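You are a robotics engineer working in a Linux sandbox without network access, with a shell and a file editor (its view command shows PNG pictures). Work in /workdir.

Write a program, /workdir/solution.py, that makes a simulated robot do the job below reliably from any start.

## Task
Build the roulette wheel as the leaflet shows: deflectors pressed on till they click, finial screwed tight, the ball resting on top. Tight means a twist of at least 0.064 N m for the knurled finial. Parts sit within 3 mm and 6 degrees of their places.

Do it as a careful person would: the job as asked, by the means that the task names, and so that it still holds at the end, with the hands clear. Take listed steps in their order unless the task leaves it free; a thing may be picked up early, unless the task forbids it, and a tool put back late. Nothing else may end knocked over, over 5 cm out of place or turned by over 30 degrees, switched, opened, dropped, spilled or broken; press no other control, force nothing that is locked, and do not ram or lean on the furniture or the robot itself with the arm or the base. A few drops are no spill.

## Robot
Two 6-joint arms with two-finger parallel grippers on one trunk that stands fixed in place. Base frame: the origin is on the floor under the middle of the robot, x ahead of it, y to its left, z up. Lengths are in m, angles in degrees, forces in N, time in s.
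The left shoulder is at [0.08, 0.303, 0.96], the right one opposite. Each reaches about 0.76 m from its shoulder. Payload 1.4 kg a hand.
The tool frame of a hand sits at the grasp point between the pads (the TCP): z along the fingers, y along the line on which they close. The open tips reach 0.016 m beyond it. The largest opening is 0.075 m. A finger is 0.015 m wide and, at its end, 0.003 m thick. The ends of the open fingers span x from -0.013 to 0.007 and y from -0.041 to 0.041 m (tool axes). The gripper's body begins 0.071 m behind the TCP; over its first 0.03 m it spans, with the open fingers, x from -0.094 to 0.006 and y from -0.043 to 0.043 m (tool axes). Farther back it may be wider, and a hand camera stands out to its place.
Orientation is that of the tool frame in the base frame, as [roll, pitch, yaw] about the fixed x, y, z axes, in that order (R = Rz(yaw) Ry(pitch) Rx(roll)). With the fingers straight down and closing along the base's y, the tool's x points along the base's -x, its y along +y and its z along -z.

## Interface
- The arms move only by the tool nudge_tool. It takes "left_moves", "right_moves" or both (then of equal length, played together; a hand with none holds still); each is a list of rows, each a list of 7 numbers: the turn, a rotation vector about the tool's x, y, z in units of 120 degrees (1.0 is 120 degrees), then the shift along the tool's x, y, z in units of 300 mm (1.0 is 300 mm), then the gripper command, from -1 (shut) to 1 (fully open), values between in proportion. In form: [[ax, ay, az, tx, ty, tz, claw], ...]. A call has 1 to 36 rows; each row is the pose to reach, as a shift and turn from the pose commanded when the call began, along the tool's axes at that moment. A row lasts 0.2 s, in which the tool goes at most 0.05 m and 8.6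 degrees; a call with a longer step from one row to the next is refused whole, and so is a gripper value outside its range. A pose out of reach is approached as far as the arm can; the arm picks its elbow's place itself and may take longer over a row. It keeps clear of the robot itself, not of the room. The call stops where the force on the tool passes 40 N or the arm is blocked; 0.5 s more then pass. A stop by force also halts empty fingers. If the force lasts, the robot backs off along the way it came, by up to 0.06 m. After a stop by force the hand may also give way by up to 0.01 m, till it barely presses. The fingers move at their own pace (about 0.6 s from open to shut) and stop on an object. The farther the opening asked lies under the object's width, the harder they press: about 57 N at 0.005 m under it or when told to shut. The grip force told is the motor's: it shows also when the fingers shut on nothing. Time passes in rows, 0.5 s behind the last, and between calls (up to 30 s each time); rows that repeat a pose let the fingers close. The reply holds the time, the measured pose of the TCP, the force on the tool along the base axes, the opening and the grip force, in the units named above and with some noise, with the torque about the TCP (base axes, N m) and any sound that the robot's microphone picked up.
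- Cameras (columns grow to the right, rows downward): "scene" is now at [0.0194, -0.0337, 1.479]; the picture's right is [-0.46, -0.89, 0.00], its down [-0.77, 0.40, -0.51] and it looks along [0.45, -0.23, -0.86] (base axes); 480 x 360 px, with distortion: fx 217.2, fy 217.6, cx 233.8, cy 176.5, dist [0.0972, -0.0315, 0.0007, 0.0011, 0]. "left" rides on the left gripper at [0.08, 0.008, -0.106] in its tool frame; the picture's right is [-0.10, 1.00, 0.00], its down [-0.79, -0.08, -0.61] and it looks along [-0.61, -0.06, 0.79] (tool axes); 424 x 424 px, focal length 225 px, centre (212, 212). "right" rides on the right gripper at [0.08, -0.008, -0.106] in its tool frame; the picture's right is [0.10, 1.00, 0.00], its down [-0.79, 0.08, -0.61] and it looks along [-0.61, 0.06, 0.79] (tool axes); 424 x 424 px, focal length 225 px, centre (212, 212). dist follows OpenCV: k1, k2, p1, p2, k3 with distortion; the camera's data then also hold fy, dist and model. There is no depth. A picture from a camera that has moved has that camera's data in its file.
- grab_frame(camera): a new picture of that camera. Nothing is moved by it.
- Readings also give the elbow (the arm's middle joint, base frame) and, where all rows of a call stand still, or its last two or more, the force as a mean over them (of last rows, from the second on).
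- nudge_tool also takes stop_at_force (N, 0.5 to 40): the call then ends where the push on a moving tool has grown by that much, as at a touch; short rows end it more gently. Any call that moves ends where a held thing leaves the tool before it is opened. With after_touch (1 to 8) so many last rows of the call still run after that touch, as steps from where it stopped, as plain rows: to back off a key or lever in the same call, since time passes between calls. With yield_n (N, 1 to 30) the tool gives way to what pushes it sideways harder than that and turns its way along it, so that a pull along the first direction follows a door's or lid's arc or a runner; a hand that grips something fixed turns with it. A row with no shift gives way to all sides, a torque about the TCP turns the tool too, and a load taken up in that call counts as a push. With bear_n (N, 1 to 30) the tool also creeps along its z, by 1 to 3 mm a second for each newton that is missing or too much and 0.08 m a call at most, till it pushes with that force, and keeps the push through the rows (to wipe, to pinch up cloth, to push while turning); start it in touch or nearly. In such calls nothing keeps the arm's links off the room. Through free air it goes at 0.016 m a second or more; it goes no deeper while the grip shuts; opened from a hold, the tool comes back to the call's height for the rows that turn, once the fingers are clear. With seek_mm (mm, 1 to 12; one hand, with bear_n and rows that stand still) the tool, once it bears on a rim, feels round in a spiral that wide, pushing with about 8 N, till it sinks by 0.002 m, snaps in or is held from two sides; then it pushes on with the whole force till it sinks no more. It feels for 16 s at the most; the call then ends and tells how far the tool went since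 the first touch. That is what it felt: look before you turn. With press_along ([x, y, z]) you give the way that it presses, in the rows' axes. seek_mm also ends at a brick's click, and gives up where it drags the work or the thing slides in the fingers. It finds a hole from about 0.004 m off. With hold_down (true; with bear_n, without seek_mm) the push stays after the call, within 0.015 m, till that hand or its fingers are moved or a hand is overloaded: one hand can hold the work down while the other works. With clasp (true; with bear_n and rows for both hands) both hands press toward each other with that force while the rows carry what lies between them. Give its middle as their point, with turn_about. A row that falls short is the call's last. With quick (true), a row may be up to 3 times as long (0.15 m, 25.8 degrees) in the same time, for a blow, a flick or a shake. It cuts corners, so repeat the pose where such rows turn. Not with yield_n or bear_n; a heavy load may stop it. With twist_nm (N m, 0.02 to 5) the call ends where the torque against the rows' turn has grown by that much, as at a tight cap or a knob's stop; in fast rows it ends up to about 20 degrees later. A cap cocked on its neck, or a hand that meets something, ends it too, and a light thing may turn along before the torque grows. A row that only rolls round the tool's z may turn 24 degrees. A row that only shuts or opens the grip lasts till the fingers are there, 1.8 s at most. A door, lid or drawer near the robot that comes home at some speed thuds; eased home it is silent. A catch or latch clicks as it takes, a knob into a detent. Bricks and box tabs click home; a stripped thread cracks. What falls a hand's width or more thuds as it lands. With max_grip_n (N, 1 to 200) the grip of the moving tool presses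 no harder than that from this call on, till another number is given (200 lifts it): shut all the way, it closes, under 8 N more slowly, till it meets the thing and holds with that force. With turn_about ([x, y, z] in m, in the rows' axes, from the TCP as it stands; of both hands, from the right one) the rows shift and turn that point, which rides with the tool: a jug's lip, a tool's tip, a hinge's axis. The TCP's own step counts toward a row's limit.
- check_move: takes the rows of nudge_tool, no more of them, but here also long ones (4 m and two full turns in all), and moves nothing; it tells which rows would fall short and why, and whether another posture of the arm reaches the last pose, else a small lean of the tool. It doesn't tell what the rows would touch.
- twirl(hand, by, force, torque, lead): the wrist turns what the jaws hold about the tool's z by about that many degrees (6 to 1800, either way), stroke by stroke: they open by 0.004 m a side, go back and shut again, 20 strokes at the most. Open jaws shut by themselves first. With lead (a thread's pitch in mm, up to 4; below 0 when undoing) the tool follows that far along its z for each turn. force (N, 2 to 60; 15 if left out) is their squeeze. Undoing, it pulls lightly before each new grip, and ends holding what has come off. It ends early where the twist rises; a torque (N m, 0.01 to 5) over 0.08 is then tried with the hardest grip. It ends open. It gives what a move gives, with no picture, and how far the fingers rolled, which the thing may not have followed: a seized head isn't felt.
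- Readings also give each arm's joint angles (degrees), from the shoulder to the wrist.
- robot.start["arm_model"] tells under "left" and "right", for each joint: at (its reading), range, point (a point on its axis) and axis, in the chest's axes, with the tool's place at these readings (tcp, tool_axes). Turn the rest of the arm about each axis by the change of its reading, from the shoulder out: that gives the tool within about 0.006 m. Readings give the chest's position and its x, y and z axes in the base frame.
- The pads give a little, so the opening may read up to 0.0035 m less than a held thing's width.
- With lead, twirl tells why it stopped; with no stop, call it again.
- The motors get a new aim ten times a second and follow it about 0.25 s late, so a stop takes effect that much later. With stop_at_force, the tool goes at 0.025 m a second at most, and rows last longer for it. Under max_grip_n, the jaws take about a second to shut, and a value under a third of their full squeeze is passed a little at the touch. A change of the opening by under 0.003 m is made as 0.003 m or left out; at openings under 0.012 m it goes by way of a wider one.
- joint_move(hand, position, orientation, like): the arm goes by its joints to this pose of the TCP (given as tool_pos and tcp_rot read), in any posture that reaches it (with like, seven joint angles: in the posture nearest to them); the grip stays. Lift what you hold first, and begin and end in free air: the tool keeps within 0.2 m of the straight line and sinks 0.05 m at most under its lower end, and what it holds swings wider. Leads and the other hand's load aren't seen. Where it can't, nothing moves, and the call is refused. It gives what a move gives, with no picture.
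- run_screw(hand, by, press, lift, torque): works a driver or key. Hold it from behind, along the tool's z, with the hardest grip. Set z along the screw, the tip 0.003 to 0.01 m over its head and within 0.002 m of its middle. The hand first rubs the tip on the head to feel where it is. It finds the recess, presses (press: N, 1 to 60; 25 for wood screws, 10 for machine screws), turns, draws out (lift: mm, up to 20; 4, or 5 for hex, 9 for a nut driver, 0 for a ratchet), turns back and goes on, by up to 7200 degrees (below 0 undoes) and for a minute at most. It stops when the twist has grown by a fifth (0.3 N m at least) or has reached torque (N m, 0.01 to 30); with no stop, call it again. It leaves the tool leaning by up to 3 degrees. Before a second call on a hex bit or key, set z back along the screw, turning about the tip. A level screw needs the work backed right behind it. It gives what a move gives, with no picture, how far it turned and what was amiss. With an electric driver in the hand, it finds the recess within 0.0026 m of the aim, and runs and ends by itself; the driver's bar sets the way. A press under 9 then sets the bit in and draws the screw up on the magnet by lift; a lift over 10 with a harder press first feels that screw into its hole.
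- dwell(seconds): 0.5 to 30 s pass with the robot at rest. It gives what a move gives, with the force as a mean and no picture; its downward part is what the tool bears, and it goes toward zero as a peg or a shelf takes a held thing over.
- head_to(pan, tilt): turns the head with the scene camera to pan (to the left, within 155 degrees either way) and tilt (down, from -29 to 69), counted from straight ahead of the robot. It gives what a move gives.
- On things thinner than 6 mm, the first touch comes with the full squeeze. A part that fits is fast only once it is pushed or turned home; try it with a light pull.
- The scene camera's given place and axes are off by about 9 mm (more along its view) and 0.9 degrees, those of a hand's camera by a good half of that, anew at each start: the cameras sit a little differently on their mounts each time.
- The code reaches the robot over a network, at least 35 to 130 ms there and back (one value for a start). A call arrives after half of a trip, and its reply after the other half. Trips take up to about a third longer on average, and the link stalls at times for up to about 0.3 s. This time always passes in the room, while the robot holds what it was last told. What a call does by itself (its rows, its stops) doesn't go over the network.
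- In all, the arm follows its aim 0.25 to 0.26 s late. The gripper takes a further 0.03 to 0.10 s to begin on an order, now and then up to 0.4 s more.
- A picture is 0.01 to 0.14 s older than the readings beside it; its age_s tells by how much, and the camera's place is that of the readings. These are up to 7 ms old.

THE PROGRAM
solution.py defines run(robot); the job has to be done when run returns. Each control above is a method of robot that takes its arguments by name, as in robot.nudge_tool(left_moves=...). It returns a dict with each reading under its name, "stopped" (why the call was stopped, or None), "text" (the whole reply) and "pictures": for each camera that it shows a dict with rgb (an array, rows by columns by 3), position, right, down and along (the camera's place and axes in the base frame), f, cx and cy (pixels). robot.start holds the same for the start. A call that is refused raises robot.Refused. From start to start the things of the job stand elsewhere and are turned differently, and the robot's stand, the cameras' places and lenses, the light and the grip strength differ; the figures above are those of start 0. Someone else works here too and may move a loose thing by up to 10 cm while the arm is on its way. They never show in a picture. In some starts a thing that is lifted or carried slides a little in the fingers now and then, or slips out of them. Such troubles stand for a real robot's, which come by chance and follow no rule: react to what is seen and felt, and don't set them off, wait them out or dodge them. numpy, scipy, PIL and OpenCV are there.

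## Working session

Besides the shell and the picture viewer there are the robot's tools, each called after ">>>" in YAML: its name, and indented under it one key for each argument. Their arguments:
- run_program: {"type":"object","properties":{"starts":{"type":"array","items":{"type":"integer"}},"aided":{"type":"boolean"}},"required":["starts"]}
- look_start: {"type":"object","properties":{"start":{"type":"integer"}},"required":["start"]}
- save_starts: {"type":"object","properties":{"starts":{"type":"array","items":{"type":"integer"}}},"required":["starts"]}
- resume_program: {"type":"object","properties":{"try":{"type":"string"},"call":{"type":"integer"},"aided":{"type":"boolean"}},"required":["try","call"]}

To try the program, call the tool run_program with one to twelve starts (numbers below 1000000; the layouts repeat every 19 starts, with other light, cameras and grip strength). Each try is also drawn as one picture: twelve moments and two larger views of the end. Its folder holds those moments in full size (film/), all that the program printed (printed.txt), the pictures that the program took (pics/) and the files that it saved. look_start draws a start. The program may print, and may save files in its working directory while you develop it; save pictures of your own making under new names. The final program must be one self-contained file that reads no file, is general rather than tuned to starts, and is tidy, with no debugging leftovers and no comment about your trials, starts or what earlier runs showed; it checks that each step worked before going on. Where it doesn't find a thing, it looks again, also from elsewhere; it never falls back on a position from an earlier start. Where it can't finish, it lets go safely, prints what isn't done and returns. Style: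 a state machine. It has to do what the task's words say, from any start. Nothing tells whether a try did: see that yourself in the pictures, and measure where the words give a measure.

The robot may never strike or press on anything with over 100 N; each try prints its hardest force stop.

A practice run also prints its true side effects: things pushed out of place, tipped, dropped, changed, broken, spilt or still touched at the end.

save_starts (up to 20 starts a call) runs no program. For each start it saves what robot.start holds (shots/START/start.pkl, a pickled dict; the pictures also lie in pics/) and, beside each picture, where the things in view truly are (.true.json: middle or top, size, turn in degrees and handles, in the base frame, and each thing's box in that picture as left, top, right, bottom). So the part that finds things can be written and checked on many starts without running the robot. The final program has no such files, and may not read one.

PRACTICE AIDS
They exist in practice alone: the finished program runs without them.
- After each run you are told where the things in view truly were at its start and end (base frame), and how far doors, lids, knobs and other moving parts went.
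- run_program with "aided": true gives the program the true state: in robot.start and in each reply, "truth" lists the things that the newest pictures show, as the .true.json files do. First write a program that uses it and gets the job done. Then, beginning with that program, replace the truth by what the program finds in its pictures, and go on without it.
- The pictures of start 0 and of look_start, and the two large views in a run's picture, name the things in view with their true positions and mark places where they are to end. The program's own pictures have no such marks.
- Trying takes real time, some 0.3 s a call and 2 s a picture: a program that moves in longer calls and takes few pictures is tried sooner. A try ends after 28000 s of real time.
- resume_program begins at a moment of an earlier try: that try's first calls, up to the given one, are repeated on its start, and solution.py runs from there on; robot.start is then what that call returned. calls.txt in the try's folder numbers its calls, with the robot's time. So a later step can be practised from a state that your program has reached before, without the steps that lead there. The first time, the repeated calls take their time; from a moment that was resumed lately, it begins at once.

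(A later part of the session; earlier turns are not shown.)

>>> run_program:
  starts: [19,20,21,22,23,24,25,26,27,28]
  aided: true

```text
start 19: the program ran to its end; ended at 52 s after 32 calls; force stops 0; side effects: none; picture: runs/029_start19/film.png
truly, at the start (base frame, m): roulette bowl middle [0.434, -0.383, 0.797], turned -90.0 degrees; white spacer middle [0.35, -0.636, 0.741], turned 166.0 degrees; ball bearing middle [0.315, -0.682, 0.74], turned -172.0 degrees; numbered wheel middle [0.505, -0.65, 0.752], turned -94.0 degrees; wooden cone middle [0.319, -0.162, 0.749], turned -94.0 degrees; brass turret middle [0.41, -0.05, 0.747], turned 104.0 degrees; cross handle middle [0.44, -0.15, 0.74], turned 177.0 degrees; red collar middle [0.562, -0.026, 0.738], turned -53.0 degrees; roulette ball middle [0.35, -0.57, 0.753], turned -119.0 degrees; knurled finial middle [0.581, -0.119, 0.747], turned -111.0 degrees; diamond deflector middle [0.468, -0.038, 0.74], turned 63.0 degrees; diamond deflector middle [0.649, -0.068, 0.74], turned 177.0 degrees; diamond deflector middle [0.504, 0.044, 0.74], turned 151.0 degrees; diamond deflector middle [0.583, -0.184, 0.74], turned -116.0 degrees; ball stand middle [0.35, -0.57, 0.741], turned -119.0 degrees; brown chip carrier middle [0.556, 0.67, 0.87], turned -60.0 degrees
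truly, at the end (base frame, m): roulette bowl middle [0.434, -0.383, 0.797], turned -90.0 degrees; white spacer middle [0.35, -0.636, 0.741], turned 166.0 degrees; ball bearing middle [0.315, -0.682, 0.74], turned -172.0 degrees; numbered wheel middle [0.505, -0.65, 0.752], turned -94.0 degrees; wooden cone middle [0.319, -0.162, 0.749], turned -94.0 degrees; brass turret middle [0.41, -0.05, 0.747], turned 104.0 degrees; cross handle middle [0.44, -0.15, 0.74], turned 177.0 degrees; red collar middle [0.562, -0.026, 0.738], turned -53.0 degrees; roulette ball middle [0.35, -0.57, 0.753], turned -119.0 degrees; knurled finial middle [0.581, -0.119, 0.747], turned -111.0 degrees; diamond deflector middle [0.468, -0.038, 0.74], turned 63.0 degrees; diamond deflector middle [0.504, 0.044, 0.74], turned 151.0 degrees; ball stand middle [0.35, -0.57, 0.741], turned -119.0 degrees
see bowl 1.32 225 4.10 [ 9.06 -1.61  3.09 -2.19 -0.45 19.02]
see bowl 1.30 220 1.68 [-2.28 -1.07 -0.05  0.13  0.1  -0.17]
see bowl 1.24 206 1.73 [ 0.57 -1.94  0.22 -0.1  -0.27 -0.1 ]
see bowl 1.21 230 0.68 [-0.28 -0.36  0.89  0.05 -0.    0.05]

start 20: the program ran to its end; ended at 51 s after 32 calls; force stops 0; side effects: none; picture: runs/029_start20/film.png
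truly, at the start (base frame, m): roulette bowl middle [0.393, -0.383, 0.797], turned -93.0 degrees; ball bearing middle [0.295, -0.694, 0.74], turned 114.0 degrees; numbered wheel middle [0.45, -0.681, 0.752], turned -89.0 degrees; wooden cone middle [0.556, -0.096, 0.755], turned 133.0 degrees; brass turret middle [0.492, 0.017, 0.747], turned -102.0 degrees; cross handle middle [0.532, -0.16, 0.741], turned -102.0 degrees; red collar middle [0.507, 0.053, 0.738], turned 150.0 degrees; roulette ball middle [0.262, -0.577, 0.753], turned -104.0 degrees; knurled finial middle [0.385, -0.049, 0.747], turned -178.0 degrees; diamond deflector middle [0.459, -0.181, 0.74], turned -84.0 degrees; diamond deflector middle [0.411, -0.189, 0.74], turned -124.0 degrees; diamond deflector middle [0.393, 0.051, 0.74], turned 53.0 degrees; diamond deflector middle [0.374, -0.143, 0.74], turned 102.0 degrees; ball stand middle [0.262, -0.577, 0.741], turned -104.0 degrees; price card middle [0.528, 0.625, 0.96], turned -62.0 degrees; brown chip carrier middle [0.506, 0.67, 0.87], turned -60.0 degrees
truly, at the end (base frame, m): roulette bowl middle [0.393, -0.383, 0.797], turned -93.0 degrees; white spacer middle [0.325, -0.644, 0.741], turned -124.0 degrees; ball bearing middle [0.295, -0.694, 0.74], turned 114.0 degrees; numbered wheel middle [0.45, -0.681, 0.752], turned -89.0 degrees; wooden cone middle [0.556, -0.096, 0.755], turned 133.0 degrees; brass turret middle [0.492, 0.017, 0.747], turned -102.0 degrees; cross handle middle [0.532, -0.16, 0.741], turned -102.0 degrees; red collar middle [0.507, 0.053, 0.738], turned 150.0 degrees; roulette ball middle [0.262, -0.577, 0.753], turned -104.0 degrees; knurled finial middle [0.385, -0.049, 0.747], turned -178.0 degrees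; diamond deflector middle [0.459, -0.181, 0.74], turned -84.0 degrees; diamond deflector middle [0.411, -0.189, 0.74], turned -124.0 degrees; diamond deflector middle [0.393, 0.051, 0.74], turned 53.0 degrees; diamond deflector middle [0.374, -0.143, 0.74], turned 102.0 degrees; ball stand middle [0.262, -0.577, 0.741], turned -104.0 degrees; price card middle [0.528, 0.625, 0.96], turned -62.0 degrees
see bowl 1.34 182 4.51 [-36.2   -3.45   0.55  -0.81   1.45  11.94]
see bowl 1.34 174 2.13 [ 4.05  0.4  -0.47 -0.42 -0.57  0.06]
see bowl 1.21 166 0.82 [-0.33  0.81  0.17 -0.06  0.14  0.19]
see bowl 1.29 181 0.27 [ 0.2   0.61  0.06  0.14 -0.07  0.06]

start 21: the program ran to its end; ended at 84 s after 41 calls; force stops 0; side effects: none; picture: runs/029_start21/film.png
truly, at the start (base frame, m): roulette bowl middle [0.535, 0.002, 0.797], turned -45.0 degrees; white spacer middle [0.703, -0.256, 0.741], turned 141.0 degrees; ball bearing middle [0.602, -0.245, 0.74], turned 100.0 degrees; numbered wheel middle [0.789, -0.128, 0.752], turned -52.0 degrees; wooden cone middle [0.316, 0.107, 0.749], turned -19.0 degrees; brass turret middle [0.508, 0.237, 0.747], turned -134.0 degrees; cross handle middle [0.447, 0.208, 0.74], turned -48.0 degrees; red collar middle [0.393, 0.105, 0.738], turned -134.0 degrees; roulette ball middle [0.672, -0.194, 0.753], turned -46.0 degrees; knurled finial middle [0.272, 0.349, 0.747], turned -32.0 degrees; diamond deflector middle [0.389, 0.294, 0.74], turned 169.0 degrees; diamond deflector middle [0.406, 0.15, 0.74], turned 99.0 degrees; diamond deflector middle [0.287, 0.235, 0.74], turned -167.0 degrees; diamond deflector middle [0.353, 0.249, 0.74], turned 111.0 degrees; roulette leaflet middle [0.68, 0.302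, 0.868], turned -47.0 degrees
truly, at the end (base frame, m): roulette bowl middle [0.535, 0.002, 0.797], turned -45.0 degrees; white spacer middle [0.703, -0.256, 0.741], turned 141.0 degrees; ball bearing middle [0.602, -0.245, 0.74], turned 100.0 degrees; numbered wheel middle [0.789, -0.128, 0.752], turned -52.0 degrees; wooden cone middle [0.316, 0.107, 0.749], turned -19.0 degrees; brass turret middle [0.508, 0.237, 0.747], turned -134.0 degrees; cross handle middle [0.447, 0.208, 0.74], turned -48.0 degrees; red collar middle [0.393, 0.105, 0.738], turned -134.0 degrees; knurled finial middle [0.272, 0.349, 0.747], turned -32.0 degrees; diamond deflector middle [0.389, 0.294, 0.74], turned 169.0 degrees; diamond deflector middle [0.406, 0.15, 0.74], turned 99.0 degrees; diamond deflector middle [0.287, 0.235, 0.74], turned -167.0 degrees; diamond deflector middle [0.353, 0.249, 0.74], turned 111.0 degrees
see bowl 1.24 231 6.25 [15.56 14.89  5.8  -2.21 -3.2   6.92]
see bowl 1.32 223 1.36 [ 1.59 -1.84  0.41 -0.15 -0.17  0.04]
see bowl 1.16 224 1.71 [ 2.31 -0.91  0.02 -0.01 -0.26 -0.1 ]
see bowl 1.17 233 0.89 [ 0.82 -0.35  1.2   0.09 -0.03 -0.15]
see bowl 1.34 226 1.65 [ 5.31 -3.28 -1.29  0.36  0.59  0.19]
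see bowl 1.32 219 1.66 [ 0.08 -0.58  0.3  -0.34  0.2  -0.02]
see bowl 1.34 227 2.85 [ 0.44  2.14  0.4   0.48 -0.16  0.2 ]
see bowl 1.32 222 1.19 [ 1.21 -0.86  0.85 -0.   -0.22 -0.17]

start 22: the program ran to its end; ended at 50 s after 32 calls; force stops 0; side effects: none; picture: runs/029_start22/film.png
truly, at the start (base frame, m): roulette bowl middle [0.368, -0.317, 0.797], turned -92.0 degrees; white spacer middle [0.429, -0.496, 0.741], turned -48.0 degrees; ball bearing middle [0.265, -0.645, 0.74], turned 24.0 degrees; numbered wheel middle [0.429, -0.66, 0.752], turned -112.0 degrees; wooden cone middle [0.346, -0.102, 0.755], turned -86.0 degrees; brass turret middle [0.571, -0.101, 0.747], turned -62.0 degrees; cross handle middle [0.421, -0.065, 0.74], turned -60.0 degrees; red collar middle [0.575, -0.142, 0.738], turned 55.0 degrees; roulette ball middle [0.258, -0.502, 0.753], turned -112.0 degrees; knurled finial middle [0.258, -0.124, 0.747], turned 122.0 degrees; diamond deflector middle [0.368, -0.144, 0.74], turned -157.0 degrees; diamond deflector middle [0.44, 0.014, 0.74], turned -98.0 degrees; diamond deflector middle [0.384, 0.105, 0.74], turned 0.0 degrees; diamond deflector middle [0.541, -0.01, 0.74], turned 96.0 degrees; ball stand middle [0.258, -0.502, 0.741], turned -112.0 degrees; brown chip carrier middle [0.506, 0.72, 0.87], turned -60.0 degrees
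truly, at the end (base frame, m): roulette bowl middle [0.368, -0.317, 0.797], turned -92.0 degrees; white spacer middle [0.429, -0.496, 0.741], turned -48.0 degrees; ball bearing middle [0.265, -0.645, 0.74], turned 24.0 degrees; numbered wheel middle [0.429, -0.66, 0.752], turned -112.0 degrees; wooden cone middle [0.346, -0.102, 0.755], turned -86.0 degrees; brass turret middle [0.571, -0.101, 0.747], turned -62.0 degrees; cross handle middle [0.421, -0.065, 0.74], turned -60.0 degrees; roulette ball middle [0.258, -0.502, 0.753], turned -112.0 degrees; knurled finial middle [0.258, -0.124, 0.747], turned 122.0 degrees; diamond deflector middle [0.44, 0.014, 0.74], turned -98.0 degrees; diamond deflector middle [0.384, 0.105, 0.74], turned 0.0 degrees; diamond deflector middle [0.541, -0.01, 0.74], turned 96.0 degrees; ball stand middle [0.258, -0.502, 0.741], turned -112.0 degrees
see bowl 1.31 198 1.62 [-20.29  11.     1.11   0.93   0.65  -1.5 ]
see bowl 1.35 204 1.08 [ 2.39 -0.68 -0.46 -0.1  -0.33  0.01]
see bowl 1.23 207 1.53 [-1.06 -0.67 -0.1   0.06  0.23  0.19]
see bowl 1.28 193 2.42 [ 0.39  0.76  0.42  0.61 -0.07  0.19]

start 23: the program ran to its end; ended at 51 s after 31 calls; force stops 0; side effects: none; picture: runs/029_start23/film.png
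truly, at the start (base frame, m): roulette bowl middle [0.363, -0.339, 0.797], turned -93.0 degrees; white spacer middle [0.286, -0.638, 0.741], turned -160.0 degrees; ball bearing middle [0.267, -0.579, 0.74], turned -45.0 degrees; numbered wheel middle [0.463, -0.694, 0.752], turned -60.0 degrees; wooden cone middle [0.464, -0.06, 0.749], turned -73.0 degrees; brass turret middle [0.315, -0.086, 0.747], turned -178.0 degrees; cross handle middle [0.594, -0.045, 0.74], turned 119.0 degrees; red collar middle [0.44, 0.036, 0.738], turned -97.0 degrees; roulette ball middle [0.295, -0.522, 0.753], turned -90.0 degrees; knurled finial middle [0.497, -0.157, 0.747], turned -26.0 degrees; diamond deflector middle [0.39, 0.034, 0.74], turned -121.0 degrees; diamond deflector middle [0.365, -0.117, 0.74], turned -111.0 degrees; diamond deflector middle [0.353, 0.169, 0.74], turned 51.0 degrees; diamond deflector middle [0.406, 0.092, 0.74], turned 135.0 degrees; ball stand middle [0.295, -0.522, 0.741], turned -90.0 degrees; brown chip carrier middle [0.506, 0.72, 0.87], turned -60.0 degrees
truly, at the end (base frame, m): roulette bowl middle [0.363, -0.339, 0.797], turned -93.0 degrees; white spacer middle [0.286, -0.638, 0.741], turned -160.0 degrees; ball bearing middle [0.267, -0.579, 0.74], turned -45.0 degrees; numbered wheel middle [0.463, -0.694, 0.752], turned -60.0 degrees; wooden cone middle [0.464, -0.06, 0.749], turned -73.0 degrees; brass turret middle [0.315, -0.086, 0.747], turned -178.0 degrees; cross handle middle [0.594, -0.045, 0.74], turned 119.0 degrees; red collar middle [0.44, 0.036, 0.738], turned -97.0 degrees; roulette ball middle [0.295, -0.522, 0.753], turned -90.0 degrees; knurled finial middle [0.497, -0.157, 0.747], turned -26.0 degrees;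 diamond deflector middle [0.39, 0.034, 0.74], turned -121.0 degrees; diamond deflector middle [0.365, -0.117, 0.74], turned -111.0 degrees; diamond deflector middle [0.353, 0.169, 0.74], turned 51.0 degrees; diamond deflector middle [0.406, 0.092, 0.74], turned 135.0 degrees; ball stand middle [0.295, -0.522, 0.741], turned -90.0 degrees
see bowl 1.35 211 1.60 [-2.42 10.06  0.07  0.04  1.45 -5.13]
see bowl 1.40 199 2.11 [-3.15 -0.29 -0.09  0.38  0.6  -0.2 ]
see bowl 1.33 204 0.75 [ 1.28 -0.62 -0.    0.05 -0.14  0.02]
see bowl 1.30 216 0.25 [ 0.11  0.15 -0.17  0.1   0.04  0.1 ]

start 24: the program ran to its end; ended at 49 s after 31 calls; force stops 0; side effects: none; picture: runs/029_start24/film.png
truly, at the start (base frame, m): roulette bowl middle [0.373, -0.337, 0.797], turned -87.0 degrees; white spacer middle [0.316, -0.609, 0.741], turned 71.0 degrees; ball bearing middle [0.261, -0.614, 0.74], turned 134.0 degrees; numbered wheel middle [0.497, -0.67, 0.752], turned -27.0 degrees; wooden cone middle [0.412, -0.03, 0.749], turned 90.0 degrees; brass turret middle [0.321, -0.115, 0.747], turned 167.0 degrees; cross handle middle [0.449, 0.101, 0.74], turned 134.0 degrees; red collar middle [0.434, -0.157, 0.738], turned 50.0 degrees; roulette ball middle [0.325, -0.521, 0.753], turned -89.0 degrees; knurled finial middle [0.56, 0.004, 0.747], turned 81.0 degrees; diamond deflector middle [0.564, -0.089, 0.74], turned -168.0 degrees; diamond deflector middle [0.558, -0.189, 0.74], turned -37.0 degrees; diamond deflector middle [0.617, -0.031, 0.74], turned 94.0 degrees; ball stand middle [0.325, -0.521, 0.741], turned -89.0 degrees; brown chip carrier middle [0.506, 0.72, 0.87], turned -60.0 degrees; roulette leaflet middle [0.706, -0.302, 0.868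], turned -94.0 degrees
truly, at the end (base frame, m): roulette bowl middle [0.373, -0.337, 0.797], turned -87.0 degrees; white spacer middle [0.316, -0.609, 0.741], turned 71.0 degrees; ball bearing middle [0.261, -0.614, 0.74], turned 134.0 degrees; numbered wheel middle [0.497, -0.67, 0.752], turned -27.0 degrees; wooden cone middle [0.412, -0.03, 0.749], turned 90.0 degrees; brass turret middle [0.321, -0.115, 0.747], turned 167.0 degrees; cross handle middle [0.449, 0.101, 0.74], turned 134.0 degrees; roulette ball middle [0.325, -0.521, 0.753], turned -89.0 degrees; knurled finial middle [0.56, 0.004, 0.747], turned 81.0 degrees; diamond deflector middle [0.564, -0.089, 0.74], turned -168.0 degrees; diamond deflector middle [0.617, -0.031, 0.74], turned 94.0 degrees; ball stand middle [0.325, -0.521, 0.741], turned -89.0 degrees
see bowl 1.37 211 1.06 [-13.81   2.72  -1.2   -0.33   0.98   9.23]
see bowl 1.39 199 0.85 [ 1.12 -0.01 -0.22 -0.23 -0.3  -0.14]
see bowl 1.27 218 0.83 [0.02 1.44 0.16 0.16 0.03 0.13]
see bowl 1.30 214 0.72 [ 1.03  0.13  0.12 -0.1  -0.04  0.11]

start 25: the program ran to its end; ended at 87 s after 43 calls; force stops 0; side effects: none; picture: runs/029_start25/film.png
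truly, at the start (base frame, m): roulette bowl middle [0.498, 0.032, 0.797], turned -45.0 degrees; white spacer middle [0.548, -0.156, 0.741], turned -107.0 degrees; ball bearing middle [0.607, -0.227, 0.74], turned 77.0 degrees; numbered wheel middle [0.738, -0.073, 0.752], turned -43.0 degrees; wooden cone middle [0.317, 0.171, 0.749], turned 38.0 degrees; brass turret middle [0.245, 0.106, 0.747], turned 91.0 degrees; cross handle middle [0.441, 0.263, 0.74], turned -38.0 degrees; red collar middle [0.39, 0.316, 0.738], turned 74.0 degrees; knurled finial middle [0.452, 0.38, 0.747], turned 109.0 degrees; diamond deflector middle [0.312, 0.377, 0.74], turned 73.0 degrees; diamond deflector middle [0.542, 0.225, 0.74], turned 100.0 degrees; diamond deflector middle [0.238, 0.391, 0.74], turned 163.0 degrees; diamond deflector middle [0.27, 0.288, 0.74], turned -15.0 degrees
truly, at the end (base frame, m): roulette bowl middle [0.498, 0.032, 0.797], turned -45.0 degrees; ball bearing middle [0.607, -0.227, 0.74], turned 77.0 degrees; numbered wheel middle [0.738, -0.073, 0.752], turned -43.0 degrees; wooden cone middle [0.317, 0.171, 0.749], turned 38.0 degrees; brass turret middle [0.245, 0.106, 0.747], turned 91.0 degrees; cross handle middle [0.441, 0.263, 0.74], turned -38.0 degrees; red collar middle [0.39, 0.316, 0.738], turned 74.0 degrees; knurled finial middle [0.452, 0.38, 0.747], turned 109.0 degrees; diamond deflector middle [0.312, 0.377, 0.74], turned 73.0 degrees; diamond deflector middle [0.542, 0.225, 0.74], turned 100.0 degrees; diamond deflector middle [0.238, 0.391, 0.74], turned 163.0 degrees; diamond deflector middle [0.27, 0.288, 0.74], turned -15.0 degrees
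see bowl 1.30 233 4.43 [13.92 23.07  5.81  3.7  -0.94 -4.22]
see bowl 1.34 216 1.51 [-1.86 -0.72 -0.92 -0.07  0.8  -0.14]
see bowl 1.29 212 2.96 [ 2.07  3.36  0.61  0.5  -0.34  0.02]
see bowl 1.25 232 2.08 [-1.1  -0.97  0.79 -0.08 -0.17  0.07]
see bowl 1.20 220 2.65 [ 6.77 10.67 -1.43  1.15  0.68  1.74]
see bowl 1.16 198 1.28 [-1.64 -1.57  0.11  0.01  0.13 -0.15]
see bowl 1.28 207 1.41 [ 1.29  0.    0.66 -0.07 -0.19  0.28]
see bowl 1.22 208 1.26 [ 1.18 -1.61  0.28 -0.17 -0.08  0.08]

start 26: the program ran to its end; ended at 83 s after 42 calls; force stops 0; side effects: none; picture: runs/029_start26/film.png
truly, at the start (base frame, m): roulette bowl middle [0.554, 0.011, 0.797], turned -48.0 degrees; white spacer middle [0.586, -0.201, 0.741], turned 129.0 degrees; ball bearing middle [0.623, -0.265, 0.74], turned -68.0 degrees; numbered wheel middle [0.762, -0.201, 0.752], turned 44.0 degrees; wooden cone middle [0.345, 0.119, 0.749], turned -50.0 degrees; brass turret middle [0.316, 0.285, 0.747], turned 176.0 degrees; cross handle middle [0.422, 0.381, 0.74], turned -166.0 degrees; red collar middle [0.436, 0.214, 0.738], turned -38.0 degrees; knurled finial middle [0.377, 0.226, 0.747], turned -60.0 degrees; diamond deflector middle [0.464, 0.265, 0.74], turned 52.0 degrees; diamond deflector middle [0.407, 0.263, 0.74], turned 94.0 degrees; diamond deflector middle [0.482, 0.193, 0.74], turned 155.0 degrees; diamond deflector middle [0.439, 0.153, 0.74], turned 161.0 degrees
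truly, at the end (base frame, m): roulette bowl middle [0.554, 0.011, 0.797], turned -48.0 degrees; white spacer middle [0.586, -0.201, 0.741], turned 129.0 degrees; ball bearing middle [0.623, -0.265, 0.74], turned -68.0 degrees; numbered wheel middle [0.762, -0.201, 0.752], turned 44.0 degrees; wooden cone middle [0.345, 0.119, 0.749], turned -50.0 degrees; brass turret middle [0.316, 0.285, 0.747], turned 176.0 degrees; cross handle middle [0.422, 0.381, 0.74], turned -166.0 degrees; red collar middle [0.436, 0.214, 0.738], turned -38.0 degrees; knurled finial middle [0.377, 0.226, 0.747], turned -60.0 degrees; diamond deflector middle [0.464, 0.265, 0.74], turned 52.0 degrees; diamond deflector middle [0.407, 0.263, 0.74], turned 94.0 degrees; diamond deflector middle [0.482, 0.193, 0.74], turned 155.0 degrees; diamond deflector middle [0.439, 0.153, 0.74], turned 161.0 degrees
see bowl 1.24 227 1.64 [10.8   0.71  7.26  0.48 -1.85 10.83]
see bowl 1.28 219 0.97 [ 0.46 -0.25 -0.59  0.17 -0.11  0.09]
see bowl 1.28 207 2.25 [ 2.3   1.94  0.82  0.49 -0.27 -0.08]
see bowl 1.23 215 0.78 [-0.53  0.15  0.44  0.14 -0.03 -0.  ]
see bowl 1.32 229 3.91 [ 4.81  0.71 -2.36  1.29  0.76 -4.78]
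see bowl 1.32 228 2.80 [-0.24 -2.45  1.   -0.54  0.12 -0.07]
see bowl 1.25 228 1.56 [-0.09  0.77  0.19  0.31  0.02  0.2 ]
see bowl 1.35 224 1.00 [ 0.56 -0.12 -0.13  0.07  0.01  0.18]

start 27: the program ran to its end; ended at 51 s after 31 calls; force stops 0; side effects: none; picture: runs/029_start27/film.png
truly, at the start (base frame, m): roulette bowl middle [0.425, -0.33, 0.797], turned -90.0 degrees; white spacer middle [0.314, -0.624, 0.741], turned 161.0 degrees; ball bearing middle [0.322, -0.503, 0.74], turned 180.0 degrees; numbered wheel middle [0.526, -0.684, 0.752], turned -3.0 degrees; wooden cone middle [0.364, -0.064, 0.749], turned -120.0 degrees; brass turret middle [0.505, 0.145, 0.754], turned -130.0 degrees; cross handle middle [0.482, 0.142, 0.74], turned -163.0 degrees; red collar middle [0.551, -0.038, 0.738], turned 138.0 degrees; roulette ball middle [0.374, -0.513, 0.753], turned -61.0 degrees; knurled finial middle [0.464, -0.119, 0.747], turned -117.0 degrees; diamond deflector middle [0.548, -0.084, 0.74], turned -164.0 degrees; diamond deflector middle [0.59, -0.201, 0.74], turned 108.0 degrees; diamond deflector middle [0.507, 0.007, 0.74], turned -85.0 degrees; ball stand middle [0.374, -0.513, 0.741], turned -61.0 degrees
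truly, at the end (base frame, m): roulette bowl middle [0.425, -0.33, 0.797], turned -90.0 degrees; white spacer middle [0.314, -0.624, 0.741], turned 161.0 degrees; ball bearing middle [0.322, -0.503, 0.74], turned 180.0 degrees; numbered wheel middle [0.526, -0.684, 0.752], turned -3.0 degrees; wooden cone middle [0.364, -0.064, 0.749], turned -120.0 degrees; brass turret middle [0.505, 0.145, 0.754], turned -130.0 degrees; cross handle middle [0.482, 0.142, 0.74], turned -163.0 degrees; red collar middle [0.551, -0.038, 0.738], turned 138.0 degrees; roulette ball middle [0.374, -0.513, 0.753], turned -61.0 degrees; knurled finial middle [0.464, -0.119, 0.747], turned -117.0 degrees; diamond deflector middle [0.548, -0.084, 0.74], turned -164.0 degrees; diamond deflector middle [0.507, 0.007, 0.74], turned -85.0 degrees; ball stand middle [0.374, -0.513, 0.741], turned -61.0 degrees
see bowl 1.36 211 1.13 [ 2.08 -0.21  0.18 -0.69  1.1   0.07]
see bowl 1.38 208 0.48 [-0.62  0.75 -0.11  0.1   0.23 -0.08]
see bowl 1.31 205 1.81 [ 0.8   1.14  0.47  0.41 -0.17  0.02]
see bowl 1.32 209 0.42 [ 0.46  0.3  -0.34  0.24 -0.01  0.04]

start 28: the program ran to its end; ended at 85 s after 42 calls; force stops 0; side effects: none; picture: runs/029_start28/film.png
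truly, at the start (base frame, m): roulette bowl middle [0.446, -0.32, 0.797], turned -87.0 degrees; white spacer middle [0.433, -0.596, 0.741], turned 105.0 degrees; ball bearing middle [0.305, -0.555, 0.74], turned 125.0 degrees; numbered wheel middle [0.601, -0.649, 0.752], turned 105.0 degrees; wooden cone middle [0.438, -0.068, 0.756], turned 70.0 degrees; brass turret middle [0.601, -0.092, 0.747], turned 179.0 degrees; cross handle middle [0.502, -0.121, 0.74], turned -92.0 degrees; red collar middle [0.509, -0.027, 0.738], turned -147.0 degrees; roulette ball middle [0.386, -0.509, 0.753], turned -88.0 degrees; knurled finial middle [0.316, -0.062, 0.747], turned 155.0 degrees; diamond deflector middle [0.607, -0.033, 0.74], turned -48.0 degrees; diamond deflector middle [0.406, -0.123, 0.74], turned -66.0 degrees; diamond deflector middle [0.423, 0.034, 0.74], turned -105.0 degrees; ball stand middle [0.386, -0.509, 0.741], turned -88.0 degrees
truly, at the end (base frame, m): roulette bowl middle [0.446, -0.32, 0.797], turned -87.0 degrees; white spacer middle [0.433, -0.596, 0.741], turned 105.0 degrees; ball bearing middle [0.305, -0.555, 0.74], turned 125.0 degrees; numbered wheel middle [0.601, -0.649, 0.752], turned 105.0 degrees; wooden cone middle [0.438, -0.068, 0.756], turned 70.0 degrees; brass turret middle [0.601, -0.092, 0.747], turned 179.0 degrees; cross handle middle [0.502, -0.121, 0.74], turned -92.0 degrees; red collar middle [0.509, -0.027, 0.738], turned -147.0 degrees; roulette ball middle [0.386, -0.509, 0.753], turned -88.0 degrees; knurled finial middle [0.316, -0.062, 0.747], turned 155.0 degrees; diamond deflector middle [0.607, -0.033, 0.74], turned -48.0 degrees; diamond deflector middle [0.406, -0.123, 0.74], turned -66.0 degrees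; diamond deflector middle [0.423, 0.034, 0.74], turned -105.0 degrees; ball stand middle [0.386, -0.509, 0.741], turned -88.0 degrees
see bowl 1.28 230 1.08 [  2.75 -13.83   1.49  -1.3    0.35   2.27]
see bowl 1.33 214 1.29 [ 2.42  0.63 -0.    0.12 -0.51  0.07]
see bowl 1.19 225 1.18 [-0.34 -0.88  0.03 -0.3  -0.05  0.11]
see bowl 1.23 231 1.28 [-0.27  0.4   0.16  0.29  0.14 -0.1 ]
see bowl 1.27 244 2.65 [ -3.24 -20.95  16.42  -3.11  -0.21   0.83]
see bowl 1.23 234 9.54 [ 1.65 -4.39 -0.36  0.08 -0.07 -0.18]
see bowl 1.16 245 1.67 [-0.53  1.51 -0.01  0.21  0.07  0.08]
see bowl 1.14 247 1.08 [-1.33  0.39 -0.77  0.11 -0.01 -0.15]
```

```bash
cd /workdir && ls && wc -l src/*.py dev/*.py && cat mk.sh && cat src/a_math.py src/a_trace.py src/b_shapes.py
```

```text
__pycache__
dev
layouts.txt
mk.sh
pics
runs
shots
solution.py
src
start0
   194 src/a_math.py
     4 src/a_trace.py
   154 src/b_shapes.py
   137 src/c_models.py
   250 src/d_vision.py
   213 src/e_arm.py
   174 src/f_bench.py
    56 src/h_handling.py
    46 dev/aid.py
    49 dev/ba.py
    65 dev/bowlba.py
    10 dev/data.py
    12 dev/e1.py
    20 dev/e2.py
    18 dev/e3.py
    15 dev/e4.py
    32 dev/e5.py
    26 dev/e6.py
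    48 dev/edges.py
    10 dev/env.py
    30 dev/errfit.py
    33 dev/gripba.py
    51 dev/gripba2.py
    29 dev/kin.py
    35 dev/lib0.py
    35 dev/prof.py
    12 dev/rec.py
    40 dev/replay.py
    42 dev/slam.py
    23 dev/t10.py
    15 dev/t11.py
    18 dev/t12.py
     7 dev/t13.py
     9 dev/t2.py
    10 dev/t20.py
    14 dev/t21.py
    19 dev/t22.py
     9 dev/t23.py
    16 dev/t24.py
    16 dev/t25.py
    13 dev/t3.py
    13 dev/t4.py
    17 dev/t5.py
     9 dev/t6.py
    10 dev/t7.py
    15 dev/t8.py
     9 dev/t9.py
    29 dev/t_kin.py
    32 dev/x1.py
    20 dev/x10.py
    20 dev/x2.py
    13 dev/x3.py
    42 dev/x4.py
    11 dev/x5.py
    26 dev/x6.py
    13 dev/x7.py
    34 dev/x8.py
    16 dev/x9.py
     9 dev/zoom.py
  2347 total
#!/bin/bash
# usage: mk.sh [dev files...]   builds solution.py
cd /workdir
cat src/[a-y]_*.py > solution.py
if [ $# -eq 0 ]; then cat src/z_*.py >> solution.py; else for f in "$@"; do cat dev/$f.py >> solution.py; done; fi
python3 -m py_compile solution.py && wc -l solution.py
"""Builds the roulette wheel of the leaflet.

Lengths are in metres and angles in radians.  A pose is a 4 x 4 matrix; "true" poses are those in
the table's frame, as the cameras measure them, "read" poses those that the motors report.
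"""
import math
from dataclasses import dataclass, field

import cv2
import numpy as np
from scipy.spatial import ConvexHull
from scipy.spatial.transform import Rotation

MM = 1e-3
DEG = math.pi / 180
TABLE = 0.735
UP = np.array([0.0, 0.0, 1.0])


# ------------------------------------------------------------------------------------ geometry

def norm(v):
    return np.linalg.norm(v, axis=-1)


def unit(v):
    return v / (norm(v)[..., None] + 1e-12)


def dot(a, b):
    return (a * b).sum(-1)


def wrap(angle, period=2 * math.pi):
    return (angle + period / 2) % period - period / 2


def heading(v):
    return np.arctan2(v[..., 1], v[..., 0])


def level(angle):
    """The horizontal unit vector with this heading."""
    return np.stack([np.cos(angle), np.sin(angle), np.zeros_like(angle, float)], -1)


def rot(vector):
    vector = np.array(vector, float)
    return Rotation.from_rotvec(vector.reshape(-1, 3)).as_matrix().reshape(*vector.shape, 3)


def rotvec(R):
    return Rotation.from_matrix(R.reshape(-1, 3, 3).copy()).as_rotvec().reshape(R.shape[:-1])


def pose(p=(0, 0, 0), R=np.eye(3)):
    p = np.asarray(p, float)
    T = np.zeros(np.broadcast_shapes(p.shape[:-1], R.shape[:-2]) + (4, 4))
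    T[..., :3, :3], T[..., :3, 3], T[..., 3, 3] = R, p, 1
    return T


def pos(T):
    return T[..., :3, 3]


def axes(T):
    return T[..., :3, :3]


def inv(T):
    R = np.swapaxes(axes(T), -1, -2)
    return pose(-(R @ T[..., :3, 3:])[..., 0], R)


def apply(T, points):
    return points @ np.swapaxes(axes(T), -1, -2) + T[..., None, :3, 3]


def moved(T, step):
    """T shifted by step[:3] and turned about its own origin by step[3:], in the outer axes."""
    step = np.asarray(step, float)
    return pose(pos(T) + step[..., :3], rot(step[..., 3:]) @ axes(T))


def gap(A, B):
    """The step that takes pose B to pose A."""
    return np.concatenate([pos(A) - pos(B), rotvec(axes(A) @ np.swapaxes(axes(B), -1, -2))], -1)


def raised(T, height):
    return pose(pos(T) + np.multiply.outer(height, UP), axes(T))


def upright(p, yaw=0.0):
    return pose(p, rot(np.multiply.outer(yaw, UP)))


def tilt_of(T):
    return math.acos(np.clip(T[2, 2], -1, 1))


def hand_axes(yaw, pitch):
    """Fingers down, then tipped by pitch towards the heading yaw; the camera is on the other side."""
    yaw, pitch = np.broadcast_arrays(np.asarray(yaw, float), np.asarray(pitch, float))
    y = level(yaw + math.pi / 2)
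    z = np.sin(pitch)[..., None] * level(yaw) - np.cos(pitch)[..., None] * UP
    return np.stack([np.cross(y, z), y, z], -1)


def grid(*ranges):
    return np.stack(np.meshgrid(*ranges, indexing='ij'), -1).reshape(-1, len(ranges))


def steps(reach, step):
    count = round(reach / step)
    return np.arange(-count, count + 1) * step


def spread(shift, turn):
    return np.repeat([shift, turn], 3).astype(float)


# ---------------------------------------------------------------------------------- kinematics

class Chain:
    """One arm's six joints: swing, shoulder, elbow, wrist pitch, wrist yaw and roll."""
    SHOULDER, UPPER, FORE, ELBOW_BEND, WRIST = 0.02, 0.264, 0.2523, 13.77 * DEG, 0.0741
    TOOL = np.array([0.044, 0.0, 0.1663])
    LOW = np.array([-140, -88, 17, -88, -88, -118]) * DEG
    HIGH = np.array([140, 118, 175, 88, 88, 118]) * DEG
    MASSES = np.array([1.4, 1.0, 0.8, 0.9])

    def __init__(self, base):
        self.base = np.asarray(base, float)

    def frames(self, q):
        """The tool's pose, a point on each joint's axis, and the axes."""
        out, side = level(q[..., 0]), level(q[..., 0] + math.pi / 2)

        def along(angle):
            return np.sin(angle)[..., None] * out + np.cos(angle)[..., None] * UP

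        shoulder = self.base + self.SHOULDER * out
        elbow = shoulder + self.UPPER * along(q[..., 1])
        wrist = elbow + self.FORE * along(q[..., 1] + q[..., 2] - self.ELBOW_BEND)
        link = along(q[..., 1:4].sum(-1))
        centre = wrist + self.WRIST * link
        hinge = np.cross(link, side)
        z = np.cos(q[..., 4:5]) * link + np.sin(q[..., 4:5]) * side
        x = -np.cos(q[..., 5:]) * hinge - np.sin(q[..., 5:]) * np.cross(z, hinge)
        R = np.stack([x, np.cross(z, x), z], -1)
        points = np.stack([self.base + 0 * out, shoulder, elbow, wrist, centre, centre], -2)
        joints = np.stack([UP + 0 * out, side, side, side, hinge, z], -2)
        return pose(centre + R @ self.TOOL, R), points, joints

    def forward(self, q):
        return self.frames(q)[0]

    def jacobian(self, q):
        T, points, joints = self.frames(q)
        return np.hstack([np.cross(joints, pos(T) - points), joints]).T

    def weight_torques(self, q):
        T, points, joints = self.frames(q)
        p = np.moveaxis(points, -2, 0)
        centres = [(p[1] + p[2]) / 2, (p[2] + p[3]) / 2, p[4], (2 * p[4] + pos(T)) / 3]
        torques = np.zeros(q.shape)
        for centre, mass, last in zip(centres, self.MASSES, (2, 3, 4, 6)):
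            torques[..., :last] -= 9.81 * mass * dot(np.cross(centre[..., None, :] - points, UP), joints)[..., :last]
        return torques

    def inverse(self, T):
        """Joint angles with the elbow up; out of reach, the elbow's angle leaves its range."""
        x, z = T[..., :3, 0], T[..., :3, 2]
        centre = pos(T) - axes(T) @ self.TOOL - self.base
        swing = heading(centre)
        out, side = level(swing), level(swing + math.pi / 2)
        lean = np.arctan2(dot(z, out), z[..., 2]) % (2 * math.pi)
        r = dot(centre, out) - self.SHOULDER - self.WRIST * np.sin(lean)
        h = centre[..., 2] - self.WRIST * np.cos(lean)
        cosine = (r * r + h * h - self.UPPER ** 2 - self.FORE ** 2) / (2 * self.UPPER * self.FORE)
        bend = np.arccos(np.clip(cosine, -1, 1))
        shoulder = np.arctan2(r, h) - np.arctan2(self.FORE * np.sin(bend),
                                                 self.UPPER + self.FORE * np.cos(bend))
        elbow = bend + self.ELBOW_BEND - np.maximum(cosine - 1, 0)
        hinge = unit(np.cross(z, side))
        roll = np.arctan2(-dot(x, np.cross(z, hinge)), -dot(x, hinge))
        yaw = np.arcsin(np.clip(dot(z, side), -1, 1))
        return np.stack([swing, shoulder, elbow, lean - shoulder - elbow, yaw, roll], -1)

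    def slack(self, q):
        """How far the joints are from the ends of their ranges."""
        return np.minimum(q - self.LOW, self.HIGH - q).min(-1)


def trace(*items):
    print(*[f'{x:.2f}' if isinstance(x, float) else x for x in items])


# -------------------------------------------------------------------------------------- shapes
# A solid tells its signed distance from points, and the edges that it shows to an eye, as rows of
# point, tangent and side: 1 or -1 where it is known which side of the edge is brighter, else 0.

NO_EDGES = np.zeros((0, 7))


def line_edge(a, b, spacing, side=0):
    count = max(1, round(norm(b - a) / spacing))
    points = a + np.outer((np.arange(count) + 0.5) / count, b - a)
    return np.column_stack([points, np.tile(unit(b - a), (count, 1)), np.full(count, side)])


def ring_edge(radius, height, spacing, side=0):
    count = int(np.clip(2 * math.pi * radius / spacing, 10, 100))
    angle = np.arange(count) * 2 * math.pi / count
    return np.column_stack([radius * level(angle) + height * UP, level(angle + math.pi / 2),
                            np.full(count, side)])


def carry_edges(T, edges):
    return np.column_stack([apply(T, edges[:, :3]), edges[:, 3:6] @ axes(T).T, edges[:, 6]])


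class Lathe:
    """A solid of revolution, from its outline: radius and height in mm, anticlockwise.

    A third number marks a corner that shows as an edge, and gives its side (1: brighter inside).
    """
    CELL, MARGIN = 0.1 * MM, 30

    def __init__(self, *outline, sides=True):
        self.sides = sides
        self.corners = np.array([c[:2] for c in outline], float) * MM
        self.creases = [(c[0] * MM, c[1] * MM, c[2]) for c in outline if len(c) > 2]
        cells = np.round(self.corners / self.CELL).astype(np.int32) + self.MARGIN
        cells[self.corners[:, 0] == 0, 0] = 0
        solid = np.zeros(cells.max(0)[::-1] + self.MARGIN, np.uint8)
        cv2.fillPoly(solid, [cells], 1)
        self.map = self.CELL * (cv2.distanceTransform(1 - solid, cv2.DIST_L2, 5)
                                - cv2.distanceTransform(solid, cv2.DIST_L2, 5))
        self.points = np.vstack([ring_edge(r, z, 4 * MM)[:, :3] for r, z in self.corners])

    def distance(self, p):
        column = np.hypot(p[..., 0], p[..., 1]) / self.CELL + self.MARGIN
        row = p[..., 2] / self.CELL + self.MARGIN
        i, j = np.clip(row, 0, len(self.map) - 1), np.minimum(column, self.map.shape[1] - 1)
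        near = self.map[(i + 0.5).astype(int), (j + 0.5).astype(int)]
        beyond = np.hypot(row - i, column - j) * self.CELL
        return np.where(beyond > 0, np.hypot(near, beyond), near)

    def edges(self, eye, spacing):
        found = [NO_EDGES] + [ring_edge(r, z, spacing, side) for r, z, side in self.creases]
        for (r0, z0), (r1, z1) in zip(self.corners, np.roll(self.corners, -1, 0)):
            if self.sides and z1 - z0 > 2 * MM:
                cosine = (r0 + (r1 - r0) / (z1 - z0) * (eye[2] - z0)) / max(norm(eye[:2]), 1e-6)
                for sign in (1, -1) if abs(cosine) < 1 else ():
                    out = level(heading(eye) + sign * math.acos(cosine))
                    found.append(line_edge(r0 * out + z0 * UP, r1 * out + z1 * UP, spacing))
        return np.vstack(found)


class Block:
    """The convex hull of some corners, given in mm."""

    def __init__(self, corners, spacing=4 * MM):
        hull = ConvexHull(np.array(corners, float) * MM)
        self.corners = hull.points
        self.planes = np.unique(hull.equations.round(6), axis=0)
        self.creases = [hull.points[np.delete(hull.simplices[face], k)]
                        for face, others in enumerate(hull.neighbors) for k, other in enumerate(others)
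                        if other > face and hull.equations[face, :3] @ hull.equations[other, :3] < 0.97]
        self.points = np.vstack([self.corners, self.edges(None, spacing)[:, :3]])

    def distance(self, p):
        return (p @ self.planes[:, :3].T + self.planes[:, 3]).max(-1)

    def edges(self, eye, spacing):
        return np.vstack([line_edge(a, b, spacing) for a, b in self.creases])


class Ball:
    def __init__(self, radius, side=0):
        self.radius, self.side = radius * MM, side
        self.points = self.radius * unit(np.array([p for p in np.ndindex(3, 3, 3) if p != (1, 1, 1)]) - 1.0)

    def distance(self, p):
        return norm(p) - self.radius

    def edges(self, eye, spacing):
        height = self.radius ** 2 / max(norm(eye), 1.1 * self.radius)
        ring = ring_edge(math.sqrt(self.radius ** 2 - height ** 2), height, spacing, self.side)
        return carry_edges(pose(R=swing_onto(UP, eye)), ring)


class Wire:
    """Straight edges alone, for things whose volume does not matter."""

    def __init__(self, lines):
        self.lines = np.array(lines, float)
        self.points = self.lines.reshape(-1, 3)

    def distance(self, p):
        return np.ones(p.shape[:-1])

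    def edges(self, eye, spacing):
        return np.vstack([line_edge(a, b, spacing) for a, b in self.lines])


def swing_onto(a, b):
    """The least rotation that turns direction a into direction b."""
    axis = np.cross(a, b)
    return rot(unit(axis) * np.arctan2(norm(axis), dot(a, b))[..., None])


class Shape:
    """A union of solids, each given alone or with its pose."""

    def __init__(self, *solids):
        self.solids = [s if isinstance(s, tuple) else (s, np.eye(4)) for s in solids]
        self.points = np.vstack([apply(T, solid.points) for solid, T in self.solids])
        self.centre = (self.points.min(0) + self.points.max(0)) / 2
        self.reach = norm(self.points - self.centre).max()

    def distance(self, p):
        return np.min([solid.distance((p - pos(T)) @ axes(T)) for solid, T in self.solids], 0)

    def hides(self, points, eye):
        """Which of the points this shape hides from the eye."""
        ray = unit(eye - points)
        nearest = dot(self.centre - points, ray)
        half = np.sqrt(np.maximum(self.reach ** 2 - dot(self.centre - points, self.centre - points)
                                  + nearest ** 2, 0))
        enter, leave = np.maximum(nearest - half, 0), np.minimum(nearest + half, norm(eye - points))
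        hidden = leave > enter
        along = enter[hidden, None] + np.outer((leave - enter)[hidden], np.linspace(0.08, 1, 40) ** 1.7)
        inside = self.distance(points[hidden, None] + along[..., None] * ray[hidden, None]) < -0.3 * MM
        hidden[hidden] = inside.any(1)
        return hidden

    def edges(self, eye, spacing):
        edges = np.vstack([carry_edges(T, solid.edges((eye - pos(T)) @ axes(T), spacing))
                           for solid, T in self.solids])
        return edges[~self.hides(edges[:, :3], eye)]


def box(xs, ys, zs):
    return [(x, y, z) for x in xs for y in ys for z in zs]


def at_mm(x, y, z, turn=(0, 0, 0)):
    return pose(np.array([x, y, z]) * MM, rot(turn))
```

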